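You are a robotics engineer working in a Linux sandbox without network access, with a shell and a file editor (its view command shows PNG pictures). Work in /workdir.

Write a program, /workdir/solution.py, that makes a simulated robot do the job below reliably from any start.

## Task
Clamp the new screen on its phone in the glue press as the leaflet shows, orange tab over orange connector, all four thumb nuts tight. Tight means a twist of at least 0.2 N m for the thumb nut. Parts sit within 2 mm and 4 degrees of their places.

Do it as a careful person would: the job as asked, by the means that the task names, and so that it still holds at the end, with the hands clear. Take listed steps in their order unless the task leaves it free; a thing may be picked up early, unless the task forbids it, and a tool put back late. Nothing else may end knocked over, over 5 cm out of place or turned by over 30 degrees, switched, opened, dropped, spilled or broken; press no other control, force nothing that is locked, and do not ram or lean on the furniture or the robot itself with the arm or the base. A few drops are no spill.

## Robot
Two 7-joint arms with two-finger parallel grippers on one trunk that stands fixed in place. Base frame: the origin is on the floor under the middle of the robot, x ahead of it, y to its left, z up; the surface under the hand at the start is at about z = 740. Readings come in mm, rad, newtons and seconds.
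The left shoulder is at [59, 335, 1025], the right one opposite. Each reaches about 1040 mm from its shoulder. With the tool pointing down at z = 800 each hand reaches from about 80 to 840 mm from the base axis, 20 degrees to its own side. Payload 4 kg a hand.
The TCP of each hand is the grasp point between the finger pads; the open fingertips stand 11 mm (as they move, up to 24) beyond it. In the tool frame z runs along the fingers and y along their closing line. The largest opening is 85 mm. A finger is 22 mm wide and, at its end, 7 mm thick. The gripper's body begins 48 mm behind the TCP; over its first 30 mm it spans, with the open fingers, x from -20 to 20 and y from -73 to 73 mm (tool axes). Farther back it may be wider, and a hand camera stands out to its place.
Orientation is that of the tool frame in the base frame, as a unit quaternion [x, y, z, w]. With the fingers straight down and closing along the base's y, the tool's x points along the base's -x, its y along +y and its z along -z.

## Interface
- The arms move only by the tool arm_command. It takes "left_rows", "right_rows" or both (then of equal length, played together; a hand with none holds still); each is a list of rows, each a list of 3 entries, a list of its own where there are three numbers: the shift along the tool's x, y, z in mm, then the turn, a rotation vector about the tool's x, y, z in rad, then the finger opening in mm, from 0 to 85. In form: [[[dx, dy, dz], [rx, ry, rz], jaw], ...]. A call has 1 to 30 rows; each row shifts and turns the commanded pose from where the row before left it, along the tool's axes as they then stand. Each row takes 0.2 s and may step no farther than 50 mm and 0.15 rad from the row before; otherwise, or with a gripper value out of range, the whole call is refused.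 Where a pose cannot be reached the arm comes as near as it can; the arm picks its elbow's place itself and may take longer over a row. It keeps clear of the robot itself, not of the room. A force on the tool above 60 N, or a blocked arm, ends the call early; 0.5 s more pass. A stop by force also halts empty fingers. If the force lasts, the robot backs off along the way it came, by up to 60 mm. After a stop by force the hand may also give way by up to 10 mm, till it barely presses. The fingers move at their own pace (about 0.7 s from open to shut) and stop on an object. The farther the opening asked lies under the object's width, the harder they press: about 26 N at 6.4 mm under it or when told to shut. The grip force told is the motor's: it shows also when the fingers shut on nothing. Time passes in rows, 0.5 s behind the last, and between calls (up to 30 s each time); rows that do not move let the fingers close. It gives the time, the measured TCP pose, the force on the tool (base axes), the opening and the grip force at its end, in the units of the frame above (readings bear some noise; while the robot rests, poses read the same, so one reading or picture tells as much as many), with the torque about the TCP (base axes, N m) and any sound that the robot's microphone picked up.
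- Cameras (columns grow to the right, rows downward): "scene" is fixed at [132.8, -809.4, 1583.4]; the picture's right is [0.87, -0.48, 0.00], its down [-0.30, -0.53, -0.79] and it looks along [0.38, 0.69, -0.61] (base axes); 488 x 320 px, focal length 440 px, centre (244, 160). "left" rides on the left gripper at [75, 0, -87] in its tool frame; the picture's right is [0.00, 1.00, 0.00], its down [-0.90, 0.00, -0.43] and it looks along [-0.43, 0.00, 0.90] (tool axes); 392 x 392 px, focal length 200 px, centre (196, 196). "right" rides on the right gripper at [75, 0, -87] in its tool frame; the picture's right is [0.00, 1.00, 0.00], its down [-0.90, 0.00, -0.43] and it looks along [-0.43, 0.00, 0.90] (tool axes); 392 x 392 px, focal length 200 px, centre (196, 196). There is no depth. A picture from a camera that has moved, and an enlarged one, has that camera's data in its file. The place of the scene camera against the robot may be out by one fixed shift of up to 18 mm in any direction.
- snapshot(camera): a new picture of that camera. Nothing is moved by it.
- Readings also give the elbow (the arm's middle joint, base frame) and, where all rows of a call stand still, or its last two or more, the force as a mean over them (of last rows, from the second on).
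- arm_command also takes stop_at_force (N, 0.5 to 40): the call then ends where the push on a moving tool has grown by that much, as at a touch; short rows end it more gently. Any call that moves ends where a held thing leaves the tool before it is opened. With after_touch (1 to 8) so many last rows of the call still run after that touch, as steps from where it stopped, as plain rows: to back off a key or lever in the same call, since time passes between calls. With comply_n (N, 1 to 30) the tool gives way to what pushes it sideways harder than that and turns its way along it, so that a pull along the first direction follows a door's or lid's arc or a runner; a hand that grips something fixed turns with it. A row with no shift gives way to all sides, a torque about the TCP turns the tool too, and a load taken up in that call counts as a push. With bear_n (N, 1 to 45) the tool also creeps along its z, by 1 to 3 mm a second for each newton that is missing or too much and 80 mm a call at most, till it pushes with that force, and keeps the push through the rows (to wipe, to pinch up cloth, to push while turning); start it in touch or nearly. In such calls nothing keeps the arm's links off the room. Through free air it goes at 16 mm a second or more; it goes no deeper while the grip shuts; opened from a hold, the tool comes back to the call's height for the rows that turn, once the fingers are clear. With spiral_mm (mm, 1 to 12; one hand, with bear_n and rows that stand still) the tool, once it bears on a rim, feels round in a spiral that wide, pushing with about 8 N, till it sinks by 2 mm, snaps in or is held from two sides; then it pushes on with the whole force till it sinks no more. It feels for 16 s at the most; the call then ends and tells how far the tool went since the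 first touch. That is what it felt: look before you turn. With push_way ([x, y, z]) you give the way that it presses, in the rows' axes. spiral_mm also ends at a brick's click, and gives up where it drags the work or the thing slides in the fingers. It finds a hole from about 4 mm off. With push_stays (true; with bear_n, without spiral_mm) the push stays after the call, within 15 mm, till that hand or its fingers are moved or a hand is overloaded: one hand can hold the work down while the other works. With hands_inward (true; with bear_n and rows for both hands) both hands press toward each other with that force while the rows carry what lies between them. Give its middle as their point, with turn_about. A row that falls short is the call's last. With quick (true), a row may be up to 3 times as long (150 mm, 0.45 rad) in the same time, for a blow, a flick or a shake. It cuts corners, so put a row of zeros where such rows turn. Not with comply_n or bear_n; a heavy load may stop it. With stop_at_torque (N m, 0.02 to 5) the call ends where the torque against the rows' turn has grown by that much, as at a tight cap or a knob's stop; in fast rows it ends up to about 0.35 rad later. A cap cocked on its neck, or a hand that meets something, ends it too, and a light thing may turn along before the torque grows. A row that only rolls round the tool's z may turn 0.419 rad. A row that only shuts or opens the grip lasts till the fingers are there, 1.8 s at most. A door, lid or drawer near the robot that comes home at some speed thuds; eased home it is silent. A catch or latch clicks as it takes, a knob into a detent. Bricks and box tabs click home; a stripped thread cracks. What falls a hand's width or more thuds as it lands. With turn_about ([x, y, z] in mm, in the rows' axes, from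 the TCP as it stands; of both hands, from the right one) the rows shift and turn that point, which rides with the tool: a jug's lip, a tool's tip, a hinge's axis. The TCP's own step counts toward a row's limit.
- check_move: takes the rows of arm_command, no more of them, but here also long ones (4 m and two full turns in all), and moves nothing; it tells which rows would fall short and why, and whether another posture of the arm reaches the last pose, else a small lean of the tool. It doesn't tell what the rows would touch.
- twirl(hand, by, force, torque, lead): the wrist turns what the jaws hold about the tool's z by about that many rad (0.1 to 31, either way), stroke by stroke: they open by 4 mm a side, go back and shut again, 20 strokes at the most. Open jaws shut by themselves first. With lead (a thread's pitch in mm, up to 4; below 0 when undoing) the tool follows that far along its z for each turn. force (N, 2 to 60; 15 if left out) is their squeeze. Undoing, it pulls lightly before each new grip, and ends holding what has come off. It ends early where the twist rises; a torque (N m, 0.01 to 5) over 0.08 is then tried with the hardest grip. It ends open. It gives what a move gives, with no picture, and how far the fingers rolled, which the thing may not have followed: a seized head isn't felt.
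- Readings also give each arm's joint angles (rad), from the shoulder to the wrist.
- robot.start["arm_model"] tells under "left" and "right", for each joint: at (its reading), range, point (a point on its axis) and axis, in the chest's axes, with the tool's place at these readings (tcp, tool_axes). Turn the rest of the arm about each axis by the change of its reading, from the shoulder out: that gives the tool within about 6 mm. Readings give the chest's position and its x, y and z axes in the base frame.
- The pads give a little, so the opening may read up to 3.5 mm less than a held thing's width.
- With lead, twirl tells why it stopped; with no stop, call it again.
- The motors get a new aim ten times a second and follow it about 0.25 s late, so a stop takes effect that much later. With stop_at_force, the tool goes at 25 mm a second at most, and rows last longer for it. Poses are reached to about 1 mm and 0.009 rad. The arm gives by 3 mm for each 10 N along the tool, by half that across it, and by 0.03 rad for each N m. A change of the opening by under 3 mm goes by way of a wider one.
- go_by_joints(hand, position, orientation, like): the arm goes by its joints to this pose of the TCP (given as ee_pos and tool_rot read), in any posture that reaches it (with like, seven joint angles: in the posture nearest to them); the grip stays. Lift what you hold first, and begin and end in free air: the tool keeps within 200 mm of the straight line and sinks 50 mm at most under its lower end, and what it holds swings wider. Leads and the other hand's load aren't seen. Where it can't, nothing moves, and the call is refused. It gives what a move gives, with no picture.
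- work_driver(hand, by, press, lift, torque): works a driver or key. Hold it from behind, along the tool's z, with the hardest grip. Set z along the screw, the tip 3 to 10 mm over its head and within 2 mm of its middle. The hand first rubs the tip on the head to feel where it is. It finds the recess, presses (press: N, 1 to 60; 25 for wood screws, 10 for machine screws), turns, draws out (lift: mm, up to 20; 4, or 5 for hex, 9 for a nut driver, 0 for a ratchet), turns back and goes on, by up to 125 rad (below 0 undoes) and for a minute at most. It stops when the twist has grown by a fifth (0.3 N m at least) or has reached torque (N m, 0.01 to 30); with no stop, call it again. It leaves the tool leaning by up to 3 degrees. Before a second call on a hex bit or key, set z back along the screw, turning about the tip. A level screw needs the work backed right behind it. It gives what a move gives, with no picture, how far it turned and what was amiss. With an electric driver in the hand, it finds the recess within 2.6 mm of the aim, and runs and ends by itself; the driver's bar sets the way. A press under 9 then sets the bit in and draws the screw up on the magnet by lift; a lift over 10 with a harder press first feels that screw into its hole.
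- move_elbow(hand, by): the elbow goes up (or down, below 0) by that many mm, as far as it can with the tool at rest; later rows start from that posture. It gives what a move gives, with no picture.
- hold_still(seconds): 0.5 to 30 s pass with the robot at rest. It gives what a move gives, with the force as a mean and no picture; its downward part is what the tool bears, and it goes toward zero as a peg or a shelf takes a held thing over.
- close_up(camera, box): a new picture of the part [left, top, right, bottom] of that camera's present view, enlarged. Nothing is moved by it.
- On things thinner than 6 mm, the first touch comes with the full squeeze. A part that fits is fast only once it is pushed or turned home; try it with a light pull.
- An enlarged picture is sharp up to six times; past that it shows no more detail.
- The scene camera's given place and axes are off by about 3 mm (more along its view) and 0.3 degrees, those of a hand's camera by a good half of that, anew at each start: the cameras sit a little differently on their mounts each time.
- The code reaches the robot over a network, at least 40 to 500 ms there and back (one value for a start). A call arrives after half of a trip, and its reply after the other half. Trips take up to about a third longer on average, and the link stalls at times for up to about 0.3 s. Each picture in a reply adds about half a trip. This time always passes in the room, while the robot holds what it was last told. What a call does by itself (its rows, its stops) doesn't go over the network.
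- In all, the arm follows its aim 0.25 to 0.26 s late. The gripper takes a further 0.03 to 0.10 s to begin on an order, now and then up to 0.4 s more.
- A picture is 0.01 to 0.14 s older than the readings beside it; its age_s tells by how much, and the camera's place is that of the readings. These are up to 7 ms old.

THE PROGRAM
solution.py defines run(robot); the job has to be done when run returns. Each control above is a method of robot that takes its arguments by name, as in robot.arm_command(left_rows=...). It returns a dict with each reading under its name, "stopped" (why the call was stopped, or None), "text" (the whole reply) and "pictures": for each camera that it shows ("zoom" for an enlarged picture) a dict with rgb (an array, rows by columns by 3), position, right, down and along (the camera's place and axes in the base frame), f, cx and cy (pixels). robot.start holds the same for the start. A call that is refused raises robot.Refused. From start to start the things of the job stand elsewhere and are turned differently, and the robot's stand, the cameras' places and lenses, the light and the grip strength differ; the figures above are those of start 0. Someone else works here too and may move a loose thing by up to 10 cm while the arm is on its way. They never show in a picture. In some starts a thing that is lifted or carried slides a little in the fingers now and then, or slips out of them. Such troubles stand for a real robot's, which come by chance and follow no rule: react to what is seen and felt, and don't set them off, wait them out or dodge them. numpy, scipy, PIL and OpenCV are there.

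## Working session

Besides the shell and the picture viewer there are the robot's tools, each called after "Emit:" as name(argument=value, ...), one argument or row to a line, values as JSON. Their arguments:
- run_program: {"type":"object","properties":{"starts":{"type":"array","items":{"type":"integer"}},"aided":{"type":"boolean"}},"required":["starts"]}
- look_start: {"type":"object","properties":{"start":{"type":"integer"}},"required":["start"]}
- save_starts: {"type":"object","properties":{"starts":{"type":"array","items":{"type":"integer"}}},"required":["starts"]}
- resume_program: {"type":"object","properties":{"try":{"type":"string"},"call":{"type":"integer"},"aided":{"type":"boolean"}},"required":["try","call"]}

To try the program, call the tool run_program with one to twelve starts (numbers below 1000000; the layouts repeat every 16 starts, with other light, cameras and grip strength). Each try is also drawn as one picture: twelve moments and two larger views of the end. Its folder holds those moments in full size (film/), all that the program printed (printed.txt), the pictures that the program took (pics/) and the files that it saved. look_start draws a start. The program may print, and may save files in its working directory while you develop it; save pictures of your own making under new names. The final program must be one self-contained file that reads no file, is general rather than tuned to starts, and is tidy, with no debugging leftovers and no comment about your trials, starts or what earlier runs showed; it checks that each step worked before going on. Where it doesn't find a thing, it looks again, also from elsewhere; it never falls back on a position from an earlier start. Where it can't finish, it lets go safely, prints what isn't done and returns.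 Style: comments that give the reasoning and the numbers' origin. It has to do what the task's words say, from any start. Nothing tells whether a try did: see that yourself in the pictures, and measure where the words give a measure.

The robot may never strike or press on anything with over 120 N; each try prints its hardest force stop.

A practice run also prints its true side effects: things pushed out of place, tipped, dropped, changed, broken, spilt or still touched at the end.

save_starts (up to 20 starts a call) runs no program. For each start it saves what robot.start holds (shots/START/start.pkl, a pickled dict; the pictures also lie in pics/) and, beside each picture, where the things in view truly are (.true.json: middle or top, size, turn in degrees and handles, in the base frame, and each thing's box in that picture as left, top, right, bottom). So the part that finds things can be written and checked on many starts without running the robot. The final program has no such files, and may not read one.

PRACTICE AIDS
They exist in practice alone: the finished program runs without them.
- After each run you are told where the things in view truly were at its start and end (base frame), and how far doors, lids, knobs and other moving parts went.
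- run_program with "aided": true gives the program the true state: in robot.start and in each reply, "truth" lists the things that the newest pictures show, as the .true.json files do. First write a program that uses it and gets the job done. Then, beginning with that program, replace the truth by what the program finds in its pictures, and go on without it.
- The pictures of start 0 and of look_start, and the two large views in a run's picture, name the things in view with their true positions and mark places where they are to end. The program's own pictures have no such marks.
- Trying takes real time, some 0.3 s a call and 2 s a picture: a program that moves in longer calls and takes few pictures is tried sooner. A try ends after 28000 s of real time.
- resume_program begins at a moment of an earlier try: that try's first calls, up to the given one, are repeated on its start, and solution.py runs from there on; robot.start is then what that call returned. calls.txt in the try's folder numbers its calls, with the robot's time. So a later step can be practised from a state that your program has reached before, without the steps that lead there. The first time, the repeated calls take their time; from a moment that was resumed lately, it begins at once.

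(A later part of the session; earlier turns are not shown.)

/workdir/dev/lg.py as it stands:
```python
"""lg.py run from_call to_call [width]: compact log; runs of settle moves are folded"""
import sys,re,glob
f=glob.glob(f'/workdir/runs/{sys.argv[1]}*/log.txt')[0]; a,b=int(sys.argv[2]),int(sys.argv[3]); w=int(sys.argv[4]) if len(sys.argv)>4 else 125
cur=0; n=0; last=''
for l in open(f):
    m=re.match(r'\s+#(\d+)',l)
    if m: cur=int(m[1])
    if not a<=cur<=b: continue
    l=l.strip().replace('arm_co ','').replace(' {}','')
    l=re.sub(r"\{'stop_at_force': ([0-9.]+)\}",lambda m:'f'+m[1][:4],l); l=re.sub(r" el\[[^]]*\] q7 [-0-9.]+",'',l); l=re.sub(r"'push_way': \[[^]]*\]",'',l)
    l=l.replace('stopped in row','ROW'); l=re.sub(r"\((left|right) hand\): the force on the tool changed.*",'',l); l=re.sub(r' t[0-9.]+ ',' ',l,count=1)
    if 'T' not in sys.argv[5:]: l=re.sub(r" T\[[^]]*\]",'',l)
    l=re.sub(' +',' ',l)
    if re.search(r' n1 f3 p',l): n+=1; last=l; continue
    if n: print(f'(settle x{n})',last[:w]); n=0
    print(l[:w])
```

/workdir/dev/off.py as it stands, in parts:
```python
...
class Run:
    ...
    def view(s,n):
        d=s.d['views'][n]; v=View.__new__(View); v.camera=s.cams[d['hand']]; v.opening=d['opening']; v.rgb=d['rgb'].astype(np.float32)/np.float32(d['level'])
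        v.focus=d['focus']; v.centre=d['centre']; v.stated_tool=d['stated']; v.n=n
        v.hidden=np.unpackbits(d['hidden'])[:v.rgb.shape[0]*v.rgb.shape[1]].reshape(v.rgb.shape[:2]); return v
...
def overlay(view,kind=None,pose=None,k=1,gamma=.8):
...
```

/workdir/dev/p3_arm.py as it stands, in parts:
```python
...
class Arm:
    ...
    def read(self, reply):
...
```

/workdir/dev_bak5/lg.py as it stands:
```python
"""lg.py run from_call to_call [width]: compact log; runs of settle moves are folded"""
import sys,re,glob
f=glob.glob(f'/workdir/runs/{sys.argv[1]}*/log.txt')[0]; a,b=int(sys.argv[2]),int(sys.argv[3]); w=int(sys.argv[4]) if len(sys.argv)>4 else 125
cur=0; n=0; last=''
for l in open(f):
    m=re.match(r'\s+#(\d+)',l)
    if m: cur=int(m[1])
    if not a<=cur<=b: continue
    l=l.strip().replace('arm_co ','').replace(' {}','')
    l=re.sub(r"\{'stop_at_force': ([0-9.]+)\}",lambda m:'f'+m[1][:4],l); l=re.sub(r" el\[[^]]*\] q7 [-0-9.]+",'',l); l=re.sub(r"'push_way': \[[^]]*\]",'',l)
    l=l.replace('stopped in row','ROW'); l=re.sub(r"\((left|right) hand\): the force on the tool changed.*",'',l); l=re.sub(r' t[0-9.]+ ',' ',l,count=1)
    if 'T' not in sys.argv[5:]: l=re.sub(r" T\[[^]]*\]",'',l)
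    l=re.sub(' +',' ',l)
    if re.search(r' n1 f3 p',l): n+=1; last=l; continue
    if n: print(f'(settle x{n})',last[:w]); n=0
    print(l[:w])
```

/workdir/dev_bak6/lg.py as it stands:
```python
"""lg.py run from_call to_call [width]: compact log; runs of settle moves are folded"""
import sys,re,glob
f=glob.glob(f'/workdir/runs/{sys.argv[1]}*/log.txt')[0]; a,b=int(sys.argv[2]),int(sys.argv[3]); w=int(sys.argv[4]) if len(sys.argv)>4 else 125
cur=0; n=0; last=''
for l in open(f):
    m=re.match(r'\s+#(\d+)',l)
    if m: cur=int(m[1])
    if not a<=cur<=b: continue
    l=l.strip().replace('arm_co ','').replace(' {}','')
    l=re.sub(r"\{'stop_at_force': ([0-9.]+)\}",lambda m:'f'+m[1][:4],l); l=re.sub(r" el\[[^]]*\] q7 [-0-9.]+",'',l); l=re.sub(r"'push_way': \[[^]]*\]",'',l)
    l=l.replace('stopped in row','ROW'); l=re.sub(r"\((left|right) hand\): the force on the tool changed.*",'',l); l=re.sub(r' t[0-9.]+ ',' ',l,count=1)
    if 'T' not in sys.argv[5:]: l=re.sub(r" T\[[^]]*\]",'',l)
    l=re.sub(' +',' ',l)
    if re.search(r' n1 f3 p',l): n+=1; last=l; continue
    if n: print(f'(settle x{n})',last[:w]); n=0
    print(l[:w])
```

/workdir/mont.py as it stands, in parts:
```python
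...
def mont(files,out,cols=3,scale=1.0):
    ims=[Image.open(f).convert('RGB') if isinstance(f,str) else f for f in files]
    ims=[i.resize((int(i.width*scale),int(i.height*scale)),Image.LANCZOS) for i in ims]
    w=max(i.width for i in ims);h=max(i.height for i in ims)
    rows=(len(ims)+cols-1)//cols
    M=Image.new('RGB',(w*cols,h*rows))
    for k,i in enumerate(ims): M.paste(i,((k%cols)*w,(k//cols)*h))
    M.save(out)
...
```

Emit:
run_program(
  starts=[74,75,76,77,78,79,80,81,82,83,84,85],
)

```text
start 74: the program ran to its end; ended at 946 s after 507 calls; force stops 0; side effects: none; picture: runs/026_start74/film.png
truly, at the start (base frame, mm): phone mould middle [737.0, 321.0, 751.0], turned 179.0 degrees; open phone middle [631.0, 283.0, 757.0], turned -91.0 degrees; replacement screen middle [541.0, 284.0, 754.0], turned -91.0 degrees; pressure pad middle [522.0, 108.0, 744.0], turned 77.0 degrees; press plate middle [695.0, -197.0, 756.0], turned 76.0 degrees; rubber buffer middle [557.0, -103.0, 745.0], turned 115.0 degrees; rubber buffer middle [584.0, -144.0, 745.0], turned 131.0 degrees; rubber buffer middle [439.0, -262.0, 745.0], turned 127.0 degrees; rubber buffer middle [429.0, -221.0, 745.0], turned -146.0 degrees; thumb nut middle [531.0, -242.0, 747.0], turned -13.0 degrees; thumb nut middle [494.0, -42.0, 747.0], turned -86.0 degrees; thumb nut middle [582.0, -284.0, 747.0], turned 73.0 degrees; thumb nut middle [684.0, -71.0, 747.0], turned 13.0 degrees; screen parts board middle [631.0, 283.0, 746.0], turned -91.0 degrees; loan phone middle [678.0, -475.0, 814.0], turned -90.0 degrees; loan phone middle [726.0, -475.0, 814.0], turned -90.0 degrees
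truly, at the end (base frame, mm): phone mould middle [625.0, 50.0, 757.0], turned 90.0 degrees; open phone middle [625.0, 50.0, 762.0], turned -90.0 degrees; replacement screen middle [625.0, 51.0, 766.0], turned -90.0 degrees; pressure pad middle [625.0, 50.0, 772.0], turned -90.0 degrees; press plate middle [626.0, 50.0, 793.0], turned 90.0 degrees; rubber buffer middle [589.0, -20.0, 760.0], turned -11.0 degrees; rubber buffer middle [671.0, 94.0, 790.0], turned 150.0 degrees; thumb nut middle [494.0, -42.0, 747.0], turned -86.0 degrees; thumb nut middle [582.0, -284.0, 747.0], turned 73.0 degrees; thumb nut middle [699.0, -59.0, 747.0], turned 25.0 degrees; screen parts board middle [631.0, 283.0, 746.0], turned -91.0 degrees; loan phone middle [678.0, -475.0, 814.0], turned -90.0 degrees; leaflet middle [893.0, 23.0, 873.0], turned -89.0 degrees; loan phone middle [726.0, -475.0, 814.0], turned -90.0 degrees
[126] put the phone into the mould: DROP 30 short
[234] put the plate on the studs: DROP 78 short
[252]   buffer on its side [-186. -312.  -12.] yaw 51 tilt [0. 0.]
[252]   buffer on its side [-197. -271.  -12.] yaw 27 tilt [ 0. -0.]
[252]   press plate [  20. -114.    9.] yaw 79 tilt [16.  3.]
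[264] put the plate on the studs: the press plate has met something on its way down
[285]   pressure pad [-1. -0. 17.] yaw 90 tilt [-1.  3.]
[341] put the buffers on the studs: the rubber buffer has been moved
[365] put the buffers on the studs: DROP near [651.  58.]
[377]   buffer on its side [-196. -271.  -12.] yaw 39 tilt [0. 0.]
[377]   buffer on its side [-37. -72.   0.] yaw 64 tilt [ 0. -0.]
[449] put the buffers on the studs: the rubber buffer cannot be gripped where it lies
[461] put the buffers on the studs: no rubber buffer is found
[472]   buffer on its side [-37. -72.  -0.] yaw 49 tilt [ 0. -0.]
[474] put the buffers on the studs: the rubber buffer cannot be gripped where it lies
[485] put the buffers on the studs: no rubber buffer is found
[496] put the buffers on the studs: no rubber buffer is found
[507]   buffer on its side [-38. -72.  -0.] yaw 46 tilt [0. 0.]
[507] 
KeyError: 'given up'

[507] END call 507 t 946 real 2411

start 75: the program ran to its end; ended at 1745 s after 831 calls; force stops 0; side effects: none; picture: runs/026_start75/film.png
truly, at the start (base frame, mm): phone mould middle [689.0, 293.0, 751.0], turned 84.0 degrees; open phone middle [581.0, 307.0, 757.0], turned -82.0 degrees; replacement screen middle [492.0, 295.0, 754.0], turned -82.0 degrees; pressure pad middle [487.0, -15.0, 744.0], turned -37.0 degrees; press plate middle [667.0, -181.0, 756.0], turned -96.0 degrees; rubber buffer middle [506.0, -295.0, 745.0], turned -6.0 degrees; rubber buffer middle [550.0, 143.0, 745.0], turned -99.0 degrees; rubber buffer middle [741.0, 1.0, 745.0], turned 16.0 degrees; rubber buffer middle [458.0, -203.0, 745.0], turned 164.0 degrees; thumb nut middle [434.0, 155.0, 747.0], turned 176.0 degrees; thumb nut middle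 [725.0, -295.0, 747.0], turned -147.0 degrees; thumb nut middle [536.0, -236.0, 747.0], turned -136.0 degrees; thumb nut middle [560.0, -167.0, 747.0], turned 2.0 degrees; screen parts board middle [581.0, 307.0, 746.0], turned -82.0 degrees; loan phone middle [678.0, -475.0, 814.0], turned -90.0 degrees; loan phone middle [726.0, -475.0, 814.0], turned -90.0 degrees
truly, at the end (base frame, mm): phone mould middle [625.0, 50.0, 757.0], turned 90.0 degrees; open phone middle [625.0, 50.0, 762.0], turned -90.0 degrees; replacement screen middle [625.0, 50.0, 766.0], turned -90.0 degrees; pressure pad middle [624.0, 50.0, 772.0], turned -90.0 degrees; press plate middle [624.0, 50.0, 793.0], turned -90.0 degrees; rubber buffer middle [578.0, 95.0, 790.0], turned -28.0 degrees; rubber buffer middle [673.0, 93.0, 790.0], turned -90.0 degrees; rubber buffer middle [577.0, 6.0, 790.0], turned 146.0 degrees; rubber buffer middle [672.0, 5.0, 790.0], turned -153.0 degrees; thumb nut middle [672.0, 94.0, 807.0], turned -56.0 degrees; thumb nut middle [754.0, -110.0, 752.0], turned -21.0 degrees; thumb nut middle [672.0, 6.0, 807.0], turned 83.0 degrees; thumb nut middle [578.0, 94.0, 807.0], turned -130.0 degrees; screen parts board middle [581.0, 307.0, 746.0], turned -82.0 degrees
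[40] put the mould into the press: DROP 67 short
[59]   buffer on its side [115. -48. -12.] yaw 141 tilt [0. 0.]
[59]   mould [-1. 75.  4.] yaw 93 tilt [-11.   0.]
[71] put the mould into the press: the left arm was stopped in row 2 (left hand): the held thing lef
[138] put the phone into the mould: DROP 46 short
[157]   phone [-12.  46.   9.] yaw -88 tilt [-3. -2.]
[165] put the phone into the mould: the left arm was stopped in row 1 (left hand): the held thing lef
[185]   phone [-12.  52.   9.] yaw -88 tilt [ 0. -0.]
[281] lay the pad on the screen: DROP 75 short
[300]   pressure pad [-95. -71.  -6.] yaw 116 tilt [  0. -15.]
[336] put the plate on the studs: DROP 79 short
[354]   pressure pad [-2. 10. 12.] yaw 90 tilt [-17.   1.]
[354]   press plate [   8. -105.   10.] yaw 79 tilt [19.  0.]
[399]   buffer on its side [116. -49. -12.] yaw 141 tilt [ 0. -0.]
[399]   pressure pad [-1.  0. 15.] yaw 89 tilt [0. 0.]
[509] put the buffers on the studs: the right arm was stopped in row 8 (right hand): the held thing l
[560] put the buffers on the studs: DROP near [579.   5.]
[578] put the buffers on the studs: a finger has met something beside the rubber buffer
[622] set the nuts on the studs: DROP near [554. 128.]
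[674] set the nuts on the studs: DROP near [ 694. -122.]
[727] set the nuts on the studs: DROP near [644. -63.]
[773] set the nuts on the studs: DROP near [649. -23.]
[785] set the nuts on the studs: no thumb nut is found
[798] set the nuts on the studs: the thumb nut is no longer where it was
[809] set the nuts on the studs: no thumb nut is found
[820] set the nuts on the studs: no thumb nut is found
[831] 
KeyError: 'given up'

[831] END call 831 t 1744 real 3365

start 76: the program ran to its end; ended at 2223 s after 1061 calls; force stops 0; side effects: none; picture: runs/026_start76/film.png
truly, at the start (base frame, mm): phone mould middle [722.0, 374.0, 751.0], turned -138.0 degrees; open phone middle [626.0, 304.0, 757.0], turned -70.0 degrees; replacement screen middle [542.0, 273.0, 754.0], turned -70.0 degrees; pressure pad middle [745.0, -72.0, 744.0], turned 95.0 degrees; press plate middle [801.0, -253.0, 756.0], turned -11.0 degrees; rubber buffer middle [491.0, -75.0, 745.0], turned 0.0 degrees; rubber buffer middle [558.0, -72.0, 745.0], turned 58.0 degrees; rubber buffer middle [508.0, 28.0, 745.0], turned -29.0 degrees; rubber buffer middle [673.0, -90.0, 745.0], turned 47.0 degrees; thumb nut middle [590.0, -188.0, 747.0], turned -69.0 degrees; thumb nut middle [583.0, 50.0, 747.0], turned -111.0 degrees; thumb nut middle [771.0, 33.0, 747.0], turned -104.0 degrees; thumb nut middle [532.0, -120.0, 747.0], turned 98.0 degrees; screen parts board middle [626.0, 304.0, 746.0], turned -70.0 degrees; loan phone middle [728.0, -425.0, 814.0], turned -90.0 degrees; loan phone middle [776.0, -425.0, 814.0], turned -90.0 degrees
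truly, at the end (base frame, mm): phone mould middle [675.0, 100.0, 757.0], turned -90.0 degrees; open phone middle [675.0, 100.0, 762.0], turned -90.0 degrees; replacement screen middle [675.0, 100.0, 766.0], turned -90.0 degrees; pressure pad middle [676.0, 100.0, 772.0], turned 90.0 degrees; press plate middle [676.0, 101.0, 793.0], turned -90.0 degrees; rubber buffer middle [721.0, 56.0, 790.0], turned 104.0 degrees; rubber buffer middle [628.0, 144.0, 790.0], turned 92.0 degrees; rubber buffer middle [722.0, 144.0, 790.0], turned -14.0 degrees; rubber buffer middle [629.0, 56.0, 790.0], turned 54.0 degrees; thumb nut middle [512.0, -191.0, 747.0], turned -99.0 degrees; thumb nut middle [629.0, 85.0, 797.0], turned -172.0 degrees; thumb nut middle [771.0, 33.0, 747.0], turned -104.0 degrees; thumb nut middle [722.0, 144.0, 807.0], turned -84.0 degrees; loan phone middle [728.0, -425.0, 814.0], turned -90.0 degrees; loan phone middle [776.0, -425.0, 814.0], turned -90.0 degrees; screen parts board middle [626.0, 304.0, 746.0], turned -70.0 degrees
[38] put the mould into the press: DROP 18 short
[92] put the phone into the mould: DROP 39 short
[111]   phone [-9. 36.  8.] yaw -88 tilt [-3. -1.]
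[147] lay the screen on the phone: DROP 69 short
[166]   buffer on its side [-167.  -72.  -12.] yaw 43 tilt [0. 0.]
[166]   screen [ 1. 75.  7.] yaw -90 tilt [20. -0.]
[238] lay the pad on the screen: DROP 28 short
[256]   pressure pad [  9. -26.  15.] yaw 91 tilt [0. 0.]
[297] put the plate on the studs: DROP 81 short
[315]   pressure pad [-1.  4. 13.] yaw 91 tilt [-6.  2.]
[315]   press plate [  13. -114.    7.] yaw 91 tilt [16. -0.]
[328] put the plate on the studs: the press plate has met something on its way down
[350]   pressure pad [-0.  1. 15.] yaw 90 tilt [0. 0.]
[515] set the nuts on the studs: DROP near [720. 147.]
[566] set the nuts on the studs: DROP near [682. -19.]
[578]   thumb nut [-31. -29.  -9.] yaw -90 tilt [ 3. -2.]
[685] set the nuts on the studs: a thumb nut does not take the thread
[802] set the nuts on the studs: a thumb nut does not take the thread
[916] set the nuts on the studs: a thumb nut does not take the thread
[1045] set the nuts on the studs: a thumb nut does not take the thread
[1061]   thumb nut [-45. -19.  33.] yaw -90 tilt [-0.  0.]
[1061] 
KeyError: 'given up'

[1061] END call 1061 t 2222 real 4282

start 77: the program ran to its end; ended at 690 s after 298 calls; force stops 0; side effects: none; picture: runs/026_start77/film.png
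truly, at the start (base frame, mm): phone mould middle [619.0, 405.0, 750.0], turned -46.0 degrees; open phone middle [504.0, 316.0, 757.0], turned -93.0 degrees; replacement screen middle [414.0, 320.0, 754.0], turned -93.0 degrees; pressure pad middle [387.0, -54.0, 744.0], turned -137.0 degrees; press plate middle [590.0, -137.0, 756.0], turned 76.0 degrees; rubber buffer middle [344.0, 58.0, 745.0], turned -68.0 degrees; rubber buffer middle [534.0, -268.0, 745.0], turned 19.0 degrees; rubber buffer middle [481.0, -92.0, 745.0], turned -34.0 degrees; rubber buffer middle [443.0, -304.0, 745.0], turned -164.0 degrees; thumb nut middle [353.0, -224.0, 747.0], turned 105.0 degrees; thumb nut middle [390.0, -273.0, 747.0], turned 81.0 degrees; thumb nut middle [476.0, -241.0, 747.0], turned 37.0 degrees; thumb nut middle [417.0, -196.0, 747.0], turned -116.0 degrees; loan phone middle [578.0, -475.0, 814.0], turned -90.0 degrees; loan phone middle [626.0, -475.0, 814.0], turned -90.0 degrees; phone holder middle [650.0, -475.0, 757.0], turned -90.0 degrees
truly, at the end (base frame, mm): phone mould middle [525.0, 50.0, 757.0], turned -90.0 degrees; open phone middle [525.0, 50.0, 762.0], turned -90.0 degrees; replacement screen middle [525.0, 50.0, 766.0], turned -90.0 degrees; pressure pad middle [455.0, 8.0, 762.0], turned -95.0 degrees; press plate middle [590.0, -137.0, 756.0], turned 76.0 degrees; rubber buffer middle [344.0, 58.0, 745.0], turned -68.0 degrees; rubber buffer middle [534.0, -268.0, 745.0], turned 19.0 degrees; rubber buffer middle [481.0, -92.0, 745.0], turned -34.0 degrees; rubber buffer middle [443.0, -304.0, 745.0], turned -164.0 degrees; thumb nut middle [353.0, -224.0, 747.0], turned 105.0 degrees; thumb nut middle [390.0, -273.0, 747.0],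 turned 81.0 degrees; thumb nut middle [476.0, -241.0, 747.0], turned 37.0 degrees; thumb nut middle [417.0, -196.0, 747.0], turned -116.0 degrees; leaflet middle [809.0, 8.0, 873.0], turned -98.0 degrees; loan phone middle [578.0, -475.0, 814.0], turned -90.0 degrees; screen parts board middle [504.0, 316.0, 746.0], turned -93.0 degrees
[46] put the mould into the press: DROP 90 short
[65]   mould [23. 76.  2.] yaw 56 tilt [-9. -6.]
[128] lay the screen on the phone: the left arm was stopped in row 6 (left hand): the held thing left
[147]   screen [-60. 150.  -5.] yaw -98 tilt [-8. -0.]
[207] lay the pad on the screen: DROP 58 short
[225]   buffer on its side [   8. -318.  -12.] yaw 63 tilt [ 0. -0.]
[225] lay the pad on the screen: no pressure pad is found
[244] lay the pad on the screen: no pressure pad is found
[262] lay the pad on the screen: no pressure pad is found
[280]   buffer on its side [   9. -318.  -12.] yaw 45 tilt [0. 0.]
[280] lay the pad on the screen: no pressure pad is found
[298] 
KeyError: 'given up'

[298] END call 298 t 689 real 2306

start 78: the program ran to its end; ended at 917 s after 334 calls; force stops 0; side effects: none; picture: runs/026_start78/film.png
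truly, at the start (base frame, mm): phone mould middle [746.0, 389.0, 749.0], turned 22.0 degrees; open phone middle [601.0, 308.0, 757.0], turned -83.0 degrees; replacement screen middle [511.0, 297.0, 754.0], turned -83.0 degrees; pressure pad middle [736.0, 53.0, 744.0], turned 87.0 degrees; press plate middle [680.0, -162.0, 756.0], turned 80.0 degrees; rubber buffer middle [480.0, -137.0, 745.0], turned -121.0 degrees; rubber buffer middle [433.0, 64.0, 745.0], turned -35.0 degrees; rubber buffer middle [440.0, -181.0, 745.0], turned 46.0 degrees; rubber buffer middle [438.0, -326.0, 745.0], turned -2.0 degrees; thumb nut middle [602.0, 170.0, 747.0], turned 134.0 degrees; thumb nut middle [494.0, 22.0, 747.0], turned -39.0 degrees; thumb nut middle [496.0, -78.0, 747.0], turned -37.0 degrees; thumb nut middle [603.0, -306.0, 747.0], turned 142.0 degrees; screen parts board middle [601.0, 308.0, 746.0], turned -83.0 degrees
truly, at the end (base frame, mm): phone mould middle [625.0, 50.0, 757.0], turned -90.0 degrees; open phone middle [625.0, 50.0, 762.0], turned -90.0 degrees; replacement screen middle [625.0, 80.0, 767.0], turned -90.0 degrees; pressure pad middle [736.0, 53.0, 744.0], turned 87.0 degrees; press plate middle [680.0, -162.0, 756.0], turned 80.0 degrees; rubber buffer middle [480.0, -137.0, 745.0], turned -121.0 degrees; rubber buffer middle [433.0, 64.0, 745.0], turned -35.0 degrees; rubber buffer middle [440.0, -181.0, 745.0], turned 46.0 degrees; rubber buffer middle [438.0, -326.0, 745.0], turned -2.0 degrees; thumb nut middle [592.0, 174.0, 747.0], turned 118.0 degrees; thumb nut middle [494.0, 22.0, 747.0], turned -39.0 degrees; thumb nut middle [496.0, -78.0, 747.0], turned -37.0 degrees; thumb nut middle [603.0, -306.0, 747.0], turned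 142.0 degrees; leaflet middle [928.0, 9.0, 873.0], turned -102.0 degrees; screen parts board middle [601.0, 308.0, 746.0], turned -83.0 degrees; loan phone middle [678.0, -475.0, 814.0], turned -90.0 degrees
[42] put the mould into the press: DROP 78 short
[61]   mould [23. 71. 25.] yaw 96 tilt [-20. -30.]
[106] put the phone into the mould: DROP 28 short
[125]   buffer on its side [-192.   14.  -12.] yaw 44 tilt [0. 0.]
[125]   phone [-3. 27.  8.] yaw -90 tilt [-3. -1.]
[125] put the phone into the mould: the phone cannot be gripped where it lies
[143]   phone [-3. 27.  8.] yaw -90 tilt [-2. -1.]
[187] lay the screen on the phone: DROP 30 short
[206]   screen [-2. 30. 14.] yaw -90 tilt [-0.  0.]
[221] lay the screen on the phone: the screen is not in the fingers
[240]   buffer on its side [-192.   14.  -12.] yaw 50 tilt [ 0. -0.]
[240]   screen [ 0. 30. 14.] yaw -90 tilt [-0. -0.]
[254] lay the screen on the phone: the screen is not in the fingers
[273]   screen [ 1. 30. 14.] yaw -90 tilt [-0. -0.]
[282] lay the screen on the phone: the screen is not in the fingers
[301]   screen [ 1. 29. 14.] yaw -90 tilt [-0. -0.]
[315] lay the screen on the phone: the screen is not in the fingers
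[334]   screen [ 0. 30. 14.] yaw -90 tilt [-0.  0.]
[334] 
KeyError: 'given up'

[334] END call 334 t 917 real 2567

start 79: the program ran to its end; ended at 861 s after 429 calls; force stops 0; side effects: none; picture: runs/026_start79/film.png
truly, at the start (base frame, mm): phone mould middle [764.0, 362.0, 751.0], turned 113.0 degrees; open phone middle [635.0, 360.0, 757.0], turned -87.0 degrees; replacement screen middle [545.0, 355.0, 754.0], turned -87.0 degrees; pressure pad middle [531.0, 52.0, 744.0], turned -106.0 degrees; press plate middle [749.0, -123.0, 756.0], turned -75.0 degrees; rubber buffer middle [816.0, 56.0, 745.0], turned 11.0 degrees; rubber buffer middle [520.0, 198.0, 745.0], turned 12.0 degrees; rubber buffer middle [624.0, -31.0, 745.0], turned 93.0 degrees; rubber buffer middle [488.0, -152.0, 745.0], turned 151.0 degrees; thumb nut middle [469.0, 194.0, 747.0], turned 115.0 degrees; thumb nut middle [683.0, -252.0, 747.0], turned -162.0 degrees; thumb nut middle [616.0, -74.0, 747.0], turned 72.0 degrees; thumb nut middle [592.0, -243.0, 747.0], turned -128.0 degrees; screen parts board middle [635.0, 360.0, 746.0], turned -87.0 degrees
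truly, at the end (base frame, mm): phone mould middle [675.0, 100.0, 757.0], turned 90.0 degrees; open phone middle [675.0, 100.0, 762.0], turned -90.0 degrees; replacement screen middle [675.0, 100.0, 766.0], turned -90.0 degrees; pressure pad middle [674.0, 100.0, 772.0], turned -90.0 degrees; press plate middle [675.0, 100.0, 793.0], turned -90.0 degrees; rubber buffer middle [816.0, 56.0, 745.0], turned 11.0 degrees; rubber buffer middle [721.0, 144.0, 790.0], turned 24.0 degrees; rubber buffer middle [667.0, 27.0, 760.0], turned 84.0 degrees; rubber buffer middle [488.0, -152.0, 745.0], turned 151.0 degrees; thumb nut middle [469.0, 194.0, 747.0], turned 115.0 degrees; thumb nut middle [683.0, -252.0, 747.0], turned -162.0 degrees; thumb nut middle [616.0, -74.0, 747.0], turned 72.0 degrees; thumb nut middle [592.0, -243.0, 747.0], turned -128.0 degrees; loan phone middle [728.0, -425.0, 814.0], turned -90.0 degrees; loan phone middle [776.0, -425.0, 814.0], turned -90.0 degrees; screen parts board middle [635.0, 360.0, 746.0], turned -87.0 degrees
[37] put the mould into the press: the left arm was stopped in row 2 (left hand): the held thing lef
[62] put the mould into the press: the mould is not in the fingers
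[120] put the phone into the mould: DROP 76 short
[139]   phone [-6. 89.  3.] yaw -93 tilt [14.  1.]
[231] lay the pad on the screen: the pressure pad is not in the fingers
[250]   pressure pad [ 8.  2. 15.] yaw 88 tilt [0. 0.]
[361] put the buffers on the studs: DROP near [723.  54.]
[373]   buffer on its side [ -9. -73.  -0.] yaw -5 tilt [0. 0.]
[376] put the buffers on the studs: the buffer on its side cannot be gripped where it lies
[387]   buffer on its side [ -9. -73.  -0.] yaw -5 tilt [ 0. -0.]
[390] put the buffers on the studs: the buffer on its side cannot be gripped where it lies
[401]   buffer on its side [ -9. -77.  -0.] yaw 0 tilt [0. 0.]
[404] put the buffers on the studs: the buffer on its side cannot be gripped where it lies
[415]   buffer on its side [ -9. -73.  -0.] yaw -3 tilt [0. 0.]
[418] put the buffers on the studs: the buffer on its side cannot be gripped where it lies
[429]   buffer on its side [ -9. -73.  -0.] yaw -3 tilt [ 0. -0.]
[429] 
KeyError: 'given up'

[429] END call 429 t 860 real 2013

start 80: the program ran to its end; ended at 485 s after 132 calls; force stops 0; side effects: none; picture: runs/026_start80/film.png
truly, at the start (base frame, mm): phone mould middle [782.0, 179.0, 748.0], turned -89.0 degrees; open phone middle [640.0, 315.0, 757.0], turned -90.0 degrees; replacement screen middle [550.0, 316.0, 754.0], turned -90.0 degrees; pressure pad middle [549.0, 129.0, 744.0], turned 171.0 degrees; press plate middle [683.0, -119.0, 756.0], turned -100.0 degrees; rubber buffer middle [592.0, -8.0, 745.0], turned -31.0 degrees; rubber buffer middle [546.0, 4.0, 745.0], turned 49.0 degrees; rubber buffer middle [646.0, -223.0, 745.0], turned 11.0 degrees; rubber buffer middle [541.0, 57.0, 745.0], turned 112.0 degrees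; thumb nut middle [477.0, 202.0, 747.0], turned 96.0 degrees; thumb nut middle [641.0, 201.0, 747.0], turned -168.0 degrees; thumb nut middle [487.0, -241.0, 747.0], turned 176.0 degrees; thumb nut middle [671.0, -5.0, 747.0], turned -110.0 degrees; screen parts board middle [640.0, 315.0, 746.0], turned -90.0 degrees
truly, at the end (base frame, mm): phone mould middle [704.0, 141.0, 783.0], turned -96.0 degrees; open phone middle [640.0, 315.0, 757.0], turned -90.0 degrees; replacement screen middle [550.0, 316.0, 754.0], turned -90.0 degrees; pressure pad middle [549.0, 129.0, 744.0], turned 171.0 degrees; press plate middle [683.0, -119.0, 756.0], turned -100.0 degrees; rubber buffer middle [592.0, -8.0, 745.0], turned -31.0 degrees; rubber buffer middle [546.0, 4.0, 745.0], turned 49.0 degrees; rubber buffer middle [541.0, 57.0, 745.0], turned 112.0 degrees; thumb nut middle [477.0, 202.0, 747.0], turned 96.0 degrees; thumb nut middle [641.0, 201.0, 747.0], turned -168.0 degrees; thumb nut middle [671.0, -5.0, 747.0], turned -110.0 degrees; leaflet middle [960.0, 80.0, 873.0], turned -86.0 degrees; screen parts board middle [640.0, 315.0, 746.0], turned -90.0 degrees; loan phone middle [728.0, -425.0, 814.0], turned -90.0 degrees
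[41] put the mould into the press: DROP 47 short
[60]   rubber buffer [-129.  -98.  -10.] yaw -89 tilt [  7. -10.]
[60]   mould [33. 40. 29.] yaw 85 tilt [  2. -50.]
[60] put the mould into the press: the mould cannot be gripped where it lies
[78]   buffer on its side [-134.  -43.  -12.] yaw 96 tilt [0. 0.]
[78]   mould [33. 40. 29.] yaw 85 tilt [  3. -50.]
[78] put the mould into the press: the mould cannot be gripped where it lies
[96]   rubber buffer [ -83. -111.  -11.] yaw -90 tilt [22.  1.]
[96]   rubber buffer [-129.  -99.  -10.] yaw -89 tilt [19. -7.]
[96]   mould [33. 40. 29.] yaw 85 tilt [  3. -50.]
[96] put the mould into the press: the mould cannot be gripped where it lies
[114]   buffer on its side [-128.  -97.  -12.] yaw 47 tilt [ 0. -0.]
[114]   mould [33. 40. 29.] yaw 85 tilt [  3. -50.]
[114] put the mould into the press: the mould cannot be gripped where it lies
[132]   buffer on its side [ -83. -108.  -12.] yaw 90 tilt [-0.  0.]
[132]   buffer on its side [-134.  -44.  -12.] yaw 115 tilt [ 0. -0.]
[132]   mould [33. 40. 29.] yaw 85 tilt [  3. -50.]
[132] 
KeyError: 'given up'

[132] END call 132 t 484 real 1815

start 81: the program ran to its end; ended at 455 s after 133 calls; force stops 0; side effects: none; picture: runs/026_start81/film.png
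truly, at the start (base frame, mm): phone mould middle [702.0, 378.0, 751.0], turned 98.0 degrees; open phone middle [582.0, 383.0, 757.0], turned -81.0 degrees; replacement screen middle [493.0, 369.0, 754.0], turned -81.0 degrees; pressure pad middle [481.0, 99.0, 744.0], turned -24.0 degrees; press plate middle [679.0, -14.0, 756.0], turned 94.0 degrees; rubber buffer middle [453.0, 212.0, 745.0], turned 87.0 degrees; rubber buffer middle [557.0, -171.0, 745.0], turned 116.0 degrees; rubber buffer middle [715.0, -140.0, 745.0], turned 29.0 degrees; rubber buffer middle [605.0, -129.0, 745.0], turned 14.0 degrees; thumb nut middle [478.0, -189.0, 747.0], turned 26.0 degrees; thumb nut middle [714.0, 178.0, 747.0], turned -127.0 degrees; thumb nut middle [557.0, -103.0, 747.0], turned -16.0 degrees; thumb nut middle [490.0, -91.0, 747.0], turned -177.0 degrees; loan phone middle [678.0, -375.0, 814.0], turned -90.0 degrees; screen parts board middle [582.0, 383.0, 746.0], turned -81.0 degrees; loan phone middle [726.0, -375.0, 814.0], turned -90.0 degrees
truly, at the end (base frame, mm): phone mould middle [644.0, 193.0, 775.0], turned 99.0 degrees; open phone middle [582.0, 383.0, 757.0], turned -81.0 degrees; replacement screen middle [493.0, 369.0, 754.0], turned -81.0 degrees; pressure pad middle [481.0, 99.0, 744.0], turned -24.0 degrees; press plate middle [679.0, -14.0, 756.0], turned 94.0 degrees; rubber buffer middle [453.0, 212.0, 745.0], turned 87.0 degrees; rubber buffer middle [557.0, -171.0, 745.0], turned 116.0 degrees; rubber buffer middle [715.0, -140.0, 745.0], turned 29.0 degrees; rubber buffer middle [605.0, -129.0, 745.0], turned 14.0 degrees; thumb nut middle [478.0, -189.0, 747.0], turned 26.0 degrees; thumb nut middle [714.0, 178.0, 747.0],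 turned -127.0 degrees; thumb nut middle [557.0, -103.0, 747.0], turned -16.0 degrees; thumb nut middle [490.0, -91.0, 747.0], turned -177.0 degrees; leaflet middle [898.0, 137.0, 873.0], turned -93.0 degrees; screen parts board middle [582.0, 383.0, 746.0], turned -81.0 degrees
[42] put the mould into the press: DROP 57 short
[61]   mould [21. 43. 21.] yaw 99 tilt [ -1. -38.]
[61] put the mould into the press: the mould cannot be gripped where it lies
[79]   mould [21. 43. 21.] yaw 99 tilt [ -0. -38.]
[79] put the mould into the press: the mould cannot be gripped where it lies
[97]   mould [21. 43. 20.] yaw 99 tilt [  0. -38.]
[97] put the mould into the press: the mould cannot be gripped where it lies
[115]   mould [21. 43. 21.] yaw 99 tilt [ -0. -38.]
[115] put the mould into the press: the mould cannot be gripped where it lies
[133]   buffer on its side [ 223. -519.  -12.] yaw 1 tilt [-0.  0.]
[133]   mould [21. 43. 20.] yaw 99 tilt [  0. -38.]
[133] 
KeyError: 'given up'

[133] END call 133 t 455 real 2158

start 82: the program ran to its end; ended at 942 s after 517 calls; force stops 0; side effects: none; picture: runs/026_start82/film.png
truly, at the start (base frame, mm): phone mould middle [538.0, 186.0, 745.0], turned 161.0 degrees; open phone middle [653.0, 343.0, 757.0], turned -99.0 degrees; replacement screen middle [564.0, 357.0, 754.0], turned -99.0 degrees; pressure pad middle [497.0, 66.0, 744.0], turned 77.0 degrees; press plate middle [737.0, -134.0, 756.0], turned -61.0 degrees; rubber buffer middle [787.0, 72.0, 745.0], turned 71.0 degrees; rubber buffer middle [503.0, -152.0, 745.0], turned 96.0 degrees; rubber buffer middle [587.0, -72.0, 745.0], turned 147.0 degrees; rubber buffer middle [599.0, -205.0, 745.0], turned 146.0 degrees; thumb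 nut middle [770.0, 117.0, 747.0], turned 91.0 degrees; thumb nut middle [607.0, 0.0, 747.0], turned 136.0 degrees; thumb nut middle [503.0, -103.0, 747.0], turned 35.0 degrees; thumb nut middle [608.0, -131.0, 747.0], turned -92.0 degrees; screen parts board middle [653.0, 343.0, 746.0], turned -99.0 degrees
truly, at the end (base frame, mm): phone mould middle [675.0, 100.0, 757.0], turned 90.0 degrees; open phone middle [653.0, 343.0, 757.0], turned -99.0 degrees; replacement screen middle [564.0, 357.0, 754.0], turned -99.0 degrees; pressure pad middle [497.0, 66.0, 744.0], turned 77.0 degrees; press plate middle [737.0, -134.0, 756.0], turned -61.0 degrees; rubber buffer middle [787.0, 72.0, 745.0], turned 71.0 degrees; rubber buffer middle [503.0, -152.0, 745.0], turned 96.0 degrees; rubber buffer middle [588.0, -72.0, 745.0], turned 147.0 degrees; rubber buffer middle [599.0, -205.0, 745.0], turned 146.0 degrees; thumb nut middle [770.0, 117.0, 747.0], turned 91.0 degrees; thumb nut middle [607.0, 0.0, 747.0], turned 136.0 degrees; thumb nut middle [504.0, -105.0, 747.0], turned 35.0 degrees; thumb nut middle [608.0, -131.0, 747.0], turned -92.0 degrees; leaflet middle [970.0, 85.0, 873.0], turned -91.0 degrees; screen parts board middle [653.0, 343.0, 746.0], turned -99.0 degrees
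[39] put the mould into the press: DROP 85 short
[58]   thumb nut [-171. -203.  -10.] yaw -90 tilt [-2.  3.]
[58]   mould [-94.   6.   0.] yaw 129 tilt [-7. -8.]
[150] put the mould into the press: the mould does not go into its place
[244] put the mould into the press: the mould does not go into its place
[388] put the mould into the press: the mould does not go into its place
[498] put the mould into the press: the mould is not seen in its place
[517] 
KeyError: 'given up'

[517] END call 517 t 942 real 2136

start 83: the program ran to its end; ended at 1257 s after 589 calls; force stops 0; side effects: none; picture: runs/026_start83/film.png
truly, at the start (base frame, mm): phone mould middle [698.0, 438.0, 750.0], turned -176.0 degrees; open phone middle [557.0, 364.0, 757.0], turned -95.0 degrees; replacement screen middle [467.0, 372.0, 754.0], turned -95.0 degrees; pressure pad middle [493.0, 178.0, 744.0], turned -132.0 degrees; press plate middle [723.0, -200.0, 756.0], turned -69.0 degrees; rubber buffer middle [531.0, -52.0, 745.0], turned -17.0 degrees; rubber buffer middle [698.0, 190.0, 745.0], turned -103.0 degrees; rubber buffer middle [437.0, -216.0, 745.0], turned 77.0 degrees; rubber buffer middle [614.0, -39.0, 745.0], turned -69.0 degrees; thumb nut middle [733.0, 77.0, 747.0], turned -4.0 degrees; thumb nut middle [701.0, -22.0, 747.0], turned -49.0 degrees; thumb nut middle [584.0, -121.0, 747.0], turned -145.0 degrees; thumb nut middle [538.0, -176.0, 747.0], turned -47.0 degrees; screen parts board middle [557.0, 364.0, 746.0], turned -95.0 degrees
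truly, at the end (base frame, mm): phone mould middle [625.0, 100.0, 757.0], turned 90.0 degrees; open phone middle [625.0, 100.0, 762.0], turned -90.0 degrees; replacement screen middle [625.0, 101.0, 766.0], turned -90.0 degrees; pressure pad middle [625.0, 100.0, 772.0], turned -90.0 degrees; press plate middle [625.0, 101.0, 793.0], turned -90.0 degrees; rubber buffer middle [579.0, 56.0, 790.0], turned 20.0 degrees; rubber buffer middle [672.0, 56.0, 790.0], turned -43.0 degrees; thumb nut middle [578.0, 56.0, 807.0], turned 26.0 degrees; thumb nut middle [578.0, 144.0, 807.0], turned 150.0 degrees; thumb nut middle [672.0, 144.0, 807.0], turned 112.0 degrees; thumb nut middle [672.0, 56.0, 807.0], turned 165.0 degrees; screen parts board middle [557.0, 364.0, 746.0], turned -95.0 degrees; loan phone middle [678.0, -425.0, 814.0], turned -90.0 degrees; loan phone middle [726.0, -425.0, 814.0], turned -90.0 degrees
[36] put the mould into the press: the left arm was stopped in row 2 (left hand): the held thing lef
[55]   mould [ 73. 338.  -7.] yaw 3 tilt [-1. -7.]
[91] put the phone into the mould: DROP 30 short
[110]   buffer on its side [-188. -316.  -12.] yaw 42 tilt [0. 0.]
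[110]   buffer on its side [ 72.  89. -12.] yaw 24 tilt [ 0. -0.]
[110]   phone [-5. 28.  8.] yaw -92 tilt [-2. -1.]
[144] lay the screen on the phone: DROP 70 short
[163]   screen [-7. 83.  6.] yaw -95 tilt [18.  2.]
[242] put the plate on the studs: DROP 48 short
[260]   rubber buffer [ -26. -169.   -6.] yaw -90 tilt [ 9. -2.]
[260]   buffer on its side [ 72.  90. -12.] yaw 96 tilt [-0. -0.]
[260]   pressure pad [-0. -1. 17.] yaw 90 tilt [1. 1.]
[260]   press plate [  10. -104.   11.] yaw 67 tilt [14.  6.]
[303]   buffer on its side [ 72.  89. -12.] yaw 23 tilt [ 0. -0.]
[303]   buffer on its side [-188. -317.  -12.] yaw 40 tilt [0. 0.]
[303]   pressure pad [-0. -0. 15.] yaw 90 tilt [0. 0.]
[365] put the buffers on the studs: DROP near [601.  46.]
[495] set the nuts on the studs: DROP near [649.  18.]
[538] set the nuts on the studs: DROP near [579. 144.]
[550]   thumb nut [ 19. -63.  27.] yaw -90 tilt [2. 0.]
[589] The screen is clamped on its phone, with all four thumb nuts tight.
[589] END call 589 t 1256 real 2694

start 84: the program ran to its end; ended at 799 s after 292 calls; force stops 0; side effects: none; picture: runs/026_start84/film.png
truly, at the start (base frame, mm): phone mould middle [678.0, 367.0, 750.0], turned -105.0 degrees; open phone middle [595.0, 254.0, 757.0], turned -75.0 degrees; replacement screen middle [508.0, 230.0, 754.0], turned -75.0 degrees; pressure pad middle [448.0, -70.0, 744.0], turned 92.0 degrees; press plate middle [617.0, -174.0, 756.0], turned -89.0 degrees; rubber buffer middle [449.0, -216.0, 745.0], turned -180.0 degrees; rubber buffer middle [723.0, -179.0, 745.0], turned 147.0 degrees; rubber buffer middle [477.0, 30.0, 745.0], turned 31.0 degrees; rubber buffer middle [704.0, 38.0, 745.0], turned -74.0 degrees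; thumb nut middle [728.0, 83.0, 747.0], turned -121.0 degrees; thumb nut middle [469.0, -281.0, 747.0], turned -111.0 degrees; thumb nut middle [512.0, -26.0, 747.0], turned -167.0 degrees; thumb nut middle [522.0, -288.0, 747.0], turned -157.0 degrees; screen parts board middle [595.0, 254.0, 746.0], turned -75.0 degrees
truly, at the end (base frame, mm): phone mould middle [625.0, 50.0, 757.0], turned -90.0 degrees; open phone middle [625.0, 50.0, 762.0], turned -90.0 degrees; replacement screen middle [624.0, 97.0, 768.0], turned -85.0 degrees; pressure pad middle [448.0, -70.0, 744.0], turned 92.0 degrees; press plate middle [617.0, -174.0, 756.0], turned -89.0 degrees; rubber buffer middle [449.0, -216.0, 745.0], turned -180.0 degrees; rubber buffer middle [723.0, -179.0, 745.0], turned 147.0 degrees; rubber buffer middle [477.0, 30.0, 745.0], turned 31.0 degrees; rubber buffer middle [704.0, 38.0, 745.0], turned -74.0 degrees; thumb nut middle [728.0, 83.0, 747.0], turned -121.0 degrees; thumb nut middle [512.0, -26.0, 747.0], turned -167.0 degrees; leaflet middle [922.0, 91.0, 873.0], turned -103.0 degrees; screen parts board middle [595.0, 254.0, 746.0], turned -75.0 degrees
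[63] put the phone into the mould: DROP 39 short
[82]   buffer on its side [ 78. -12. -12.] yaw -13 tilt [-0. -0.]
[82]   phone [-4. 41.  7.] yaw -88 tilt [-4. -1.]
[94] put the phone into the mould: the phone has met something on its way down
[117]   rubber buffer [-177. -267.   -8.] yaw -89 tilt [  9. -12.]
[117]   rubber buffer [  94. -227.   -3.] yaw -90 tilt [ 1. 18.]
[154] lay the screen on the phone: DROP 45 short
[173]   buffer on its side [ 79. -12. -12.] yaw 148 tilt [ 0. -0.]
[173]   buffer on its side [  97. -228.  -12.] yaw -6 tilt [-0. -0.]
[173]   screen [-1. 45. 14.] yaw -90 tilt [-0.  0.]
[187] lay the screen on the phone: the screen is not in the fingers
[206]   buffer on its side [-176. -266.  -12.] yaw 11 tilt [-0.  0.]
[206]   screen [-7. 45. 14.] yaw -86 tilt [-0. -0.]
[215] lay the screen on the phone: the screen is not in the fingers
[234]   rubber buffer [  92. -227.    2.] yaw -90 tilt [ 2. 20.]
[234]   buffer on its side [-175. -266.  -12.] yaw 33 tilt [ 0. -0.]
[234]   screen [-11.  45.  14.] yaw -87 tilt [-0. -0.]
[246] lay the screen on the phone: the screen is not in the fingers
[265]   buffer on its side [-176. -266.  -12.] yaw 13 tilt [0. 0.]
[265]   screen [-11.  45.  14.] yaw -87 tilt [-0.  0.]
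[273] lay the screen on the phone: the screen is not in the fingers
[292]   buffer on its side [-176. -266.  -12.] yaw 11 tilt [-0.  0.]
[292]   screen [-1. 47. 14.] yaw -85 tilt [-0.  0.]
[292] 
KeyError: 'given up'

[292] END call 292 t 798 real 2484

start 85: the program ran to its end; ended at 927 s after 435 calls; force stops 0; side effects: none; picture: runs/026_start85/film.png
truly, at the start (base frame, mm): phone mould middle [770.0, 280.0, 751.0], turned -114.0 degrees; open phone middle [668.0, 286.0, 757.0], turned -79.0 degrees; replacement screen middle [580.0, 268.0, 754.0], turned -79.0 degrees; pressure pad middle [600.0, -16.0, 744.0], turned 69.0 degrees; press plate middle [668.0, -163.0, 756.0], turned -94.0 degrees; rubber buffer middle [811.0, 60.0, 745.0], turned -70.0 degrees; rubber buffer middle [574.0, -212.0, 745.0], turned -81.0 degrees; rubber buffer middle [608.0, 125.0, 745.0], turned -24.0 degrees; rubber buffer middle [527.0, -193.0, 745.0], turned -35.0 degrees; thumb nut middle [775.0, -211.0, 747.0], turned -156.0 degrees; thumb nut middle [554.0, -110.0, 747.0], turned -58.0 degrees; thumb nut middle [560.0, -256.0, 747.0], turned 23.0 degrees; thumb nut middle [672.0, -299.0, 747.0], turned 100.0 degrees; screen parts board middle [668.0, 286.0, 746.0], turned -79.0 degrees
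truly, at the end (base frame, mm): phone mould middle [725.0, 50.0, 757.0], turned -90.0 degrees; open phone middle [725.0, 50.0, 762.0], turned -90.0 degrees; replacement screen middle [725.0, 50.0, 766.0], turned -90.0 degrees; pressure pad middle [724.0, 51.0, 772.0], turned 90.0 degrees; press plate middle [724.0, 49.0, 793.0], turned -90.0 degrees; rubber buffer middle [859.0, 50.0, 745.0], turned -76.0 degrees; rubber buffer middle [574.0, -212.0, 745.0], turned -81.0 degrees; rubber buffer middle [746.0, 151.0, 748.0], turned -179.0 degrees; rubber buffer middle [527.0, -193.0, 745.0], turned -35.0 degrees; thumb nut middle [775.0, -211.0, 747.0], turned -156.0 degrees; thumb nut middle [554.0, -110.0, 747.0], turned -58.0 degrees; thumb nut middle [560.0, -256.0, 747.0], turned 23.0 degrees; thumb nut middle [672.0, -299.0, 747.0], turned 100.0 degrees; loan phone middle [778.0, -475.0, 814.0], turned -90.0 degrees; screen parts board middle [668.0, 286.0, 746.0], turned -79.0 degrees; loan phone middle [826.0, -475.0, 814.0], turned -90.0 degrees
[108] lay the screen on the phone: DROP 71 short
[128]   screen [-5. 86.  5.] yaw -98 tilt [17.  2.]
[198] lay the pad on the screen: DROP 56 short
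[217]   buffer on its side [-118.   75.  -12.] yaw 142 tilt [0. 0.]
[217]   pressure pad [-74. -16.  -3.] yaw 82 tilt [  3. -17.]
[244] make room round the press: the rubber buffer is not in the fingers
[263]   pressure pad [-2.  1. 17.] yaw 90 tilt [-0.  3.]
[274] put the plate on the studs: DROP 3 short
[293]   pressure pad [-3. -0. 15.] yaw 90 tilt [0. 0.]
[350] put the buffers on the studs: DROP near [767.  94.]
[363]   buffer on its side [ 25.  94. -12.] yaw 91 tilt [0. 0.]
[369] put the buffers on the studs: the buffer on its side does not give way
[381]   buffer on its side [ 25.  98. -12.] yaw 91 tilt [-0. -0.]
[387] put the buffers on the studs: the buffer on its side does not give way
[399]   buffer on its side [ 24. 100. -12.] yaw 91 tilt [ 0. -0.]
[405] put the buffers on the studs: the buffer on its side does not give way
[417]   buffer on its side [ 23. 101. -12.] yaw 94 tilt [ 0. -0.]
[423] put the buffers on the studs: the buffer on its side does not give way
[435]   buffer on its side [ 21. 102. -12.] yaw 96 tilt [ 0. -0.]
[435] 
KeyError: 'given up'

[435] END call 435 t 926 real 2467
```

```bash
cd /workdir && cat > /tmp/s.py <<'E'
exec(open('/workdir/dev/off.py').read().split("if __name__")[0])
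ims=[]
for name,ns in (('026_start80',(56,58,60)),('026_start77',(221,223,225)),('026_start82',(54,56,58)),('026_start78',(202,204,206))):
    r=Run(name); have=sorted(r.d['views'])
    for n in ns:
        m=min(have,key=lambda h:abs(h-n)); ims.append(overlay(r.view(m)).resize((330,330)))
mont(ims,'/workdir/pics/m1.png',3,1)
E
python3 /tmp/s.py; python3 dev/lg.py 026_start82 58 100 150 | grep -v "v\[[0-9]*, [0-9]*, [0-9]*" | head -40
```

```text
#59 l n10 p[576.5 106.8 860.9] w70.4 g0.0 F[-0.9 -0.4 0.3]
fit mould v[60] [581.02 107.22 747.91] yaw 129.07 tilt [-7.62 -0.03] share 0.59 moved [ 0.4 -0.77 0. ]
fit mould v[60] [581.15 106.49 750.44] yaw 128.93 tilt [-6.27 3.31] share 0.74 moved [-0.03 -0.15 -1.85]
plan mould [581.15 106.49] left cost 0.84 lean 5 hold [10.64 0. 21.21] rolls 2.65 1.92
#61 l n1 p[573.5 116.2 861.1] w70.4 g0.1 F[ 0.2 -0.1 0.1]
#62 l n16 f6.0 p[571.1 115.3 782. ] w70.4 g0.0 F[-0.4 -0.2 -0.3]
fit mould v[60, 63] [581.66 106.39 747.97] yaw 129.18 tilt [-7.71 -0.08] share 0.49 moved [-0.39 -0.34 0. ]
fit mould v[60, 63] [581.09 106.37 750.45] yaw 129.01 tilt [-6.1 3.69] share 0.75 moved [-0.05 0.12 0.01]
fit mould v[63] [580.96 106.22 750.41] yaw 128.99 tilt [-6.15 3.68] share 0.72 moved [-0.02 0.2 -0.04]
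#64 l n5 f4 p[573.4 115.3 769.8] w70.4 g0.1 F[-0.1 -0.2 -0.5]
(settle x1) #65 l n1 f3 p[572.3 115.7 769.1] w70.4 g0.1 F[-0.6 -0.6 0.1]
#66 l n1 p[572.8 115.4 769.4] w60.3 g16.6 F[-0.1 1.2 0.3]
#67 l n2 p[573.3 117. 837.1] w60.3 g21.9 F[-1. 0.7 -1.9]
#68 l n5 p[675.4 109.6 837.9] w60.3 g21.6 F[ 0.6 -0.4 -1.7]
fit mould v[69] [675.56 100.01 817.79] yaw 90.20 tilt [-0.03 -0.02] share 0.70 moved [-0.26 -0.18 -0. ]
#70 l n12 f6.0 p[673.9 110.9 779.3] w60.3 g22.2 F[-0.2 0.1 -0.5]
fit mould v[71] [673.72 100.54 759.37] yaw 90.35 tilt [-0.06 0.04] share 0.70 moved [0.07 0.06 0.03]
#72 l n1 f6.0 p[674.6 110.5 777.2] w60.3 g21.7 F[-0.1 0.1 -0.7]
(settle x2) #74 l n1 f3 p[675.3 110.2 776.8] w60.3 g21.9 F[1. 0.8 0.2]
#75 l n4 f3.0 p[675.3 110.1 776.7] w60.3 g21.6 F[-0.6 -0.3 0.4] ROW 3 
#76 l n1 f6.0 p[674.5 108.8 778.3] w60.3 g21.3 F[ 0.2 0.2 -0.8]
fit mould v[77] [674.59 99.02 758.4 ] yaw 90.41 tilt [-0.11 0.03] share 0.75 moved [-0.07 0.03 0.07]
#78 l n1 f6.0 p[674.7 109.1 777.1] w60.3 g21.6 F[ 0.2 0.2 -0.7]
(settle x10) #88 l n1 f3 p[675.6 110.7 777.2] w60.3 g21.8 F[-1.7 0.1 0.8]
#89 l n4 f3.0 p[675.7 110.8 777.2] w60.3 g21.7 F[-1.1 0. 0.5] ROW 3 
#90 l n1 f6.0 p[675.7 109.1 778.9] w60.3 g21.6 F[-0.2 -0.5 0.4]
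fit mould v[91] [675.56 99.2 758.66] yaw 90.26 tilt [ 0.36 -0.06] share 0.77 moved [-0.01 0. -0.03]
#92 l n1 f6.0 p[675.4 109.8 777.6] w60.3 g21.9 F[-0.7 -0.3 -1.1]
(settle x4) #96 l n1 f3 p[674.6 110.4 777.4] w60.3 g21.5 F[0.1 0.5 0. ]
#97 l n4 f3.0 p[675.1 110.4 776.6] w60.3 g22.4 F[ 0.3 -0.9 0.9] ROW 4 
#98 l n1 f6.0 p[674.8 110.4 779.2] w60.3 g21.7 F[ 0.2 0.1 -0.7]
fit mould v[99] [675.14 100.26 758.68] yaw 90.07 tilt [-0.18 0.14] share 0.67 moved [ 0.01 -0.05 0.04]
#100 l n1 f6.0 p[675.1 110.3 776.7] w60.3 g21.6 F[-0.2 0.3 0.6]
```

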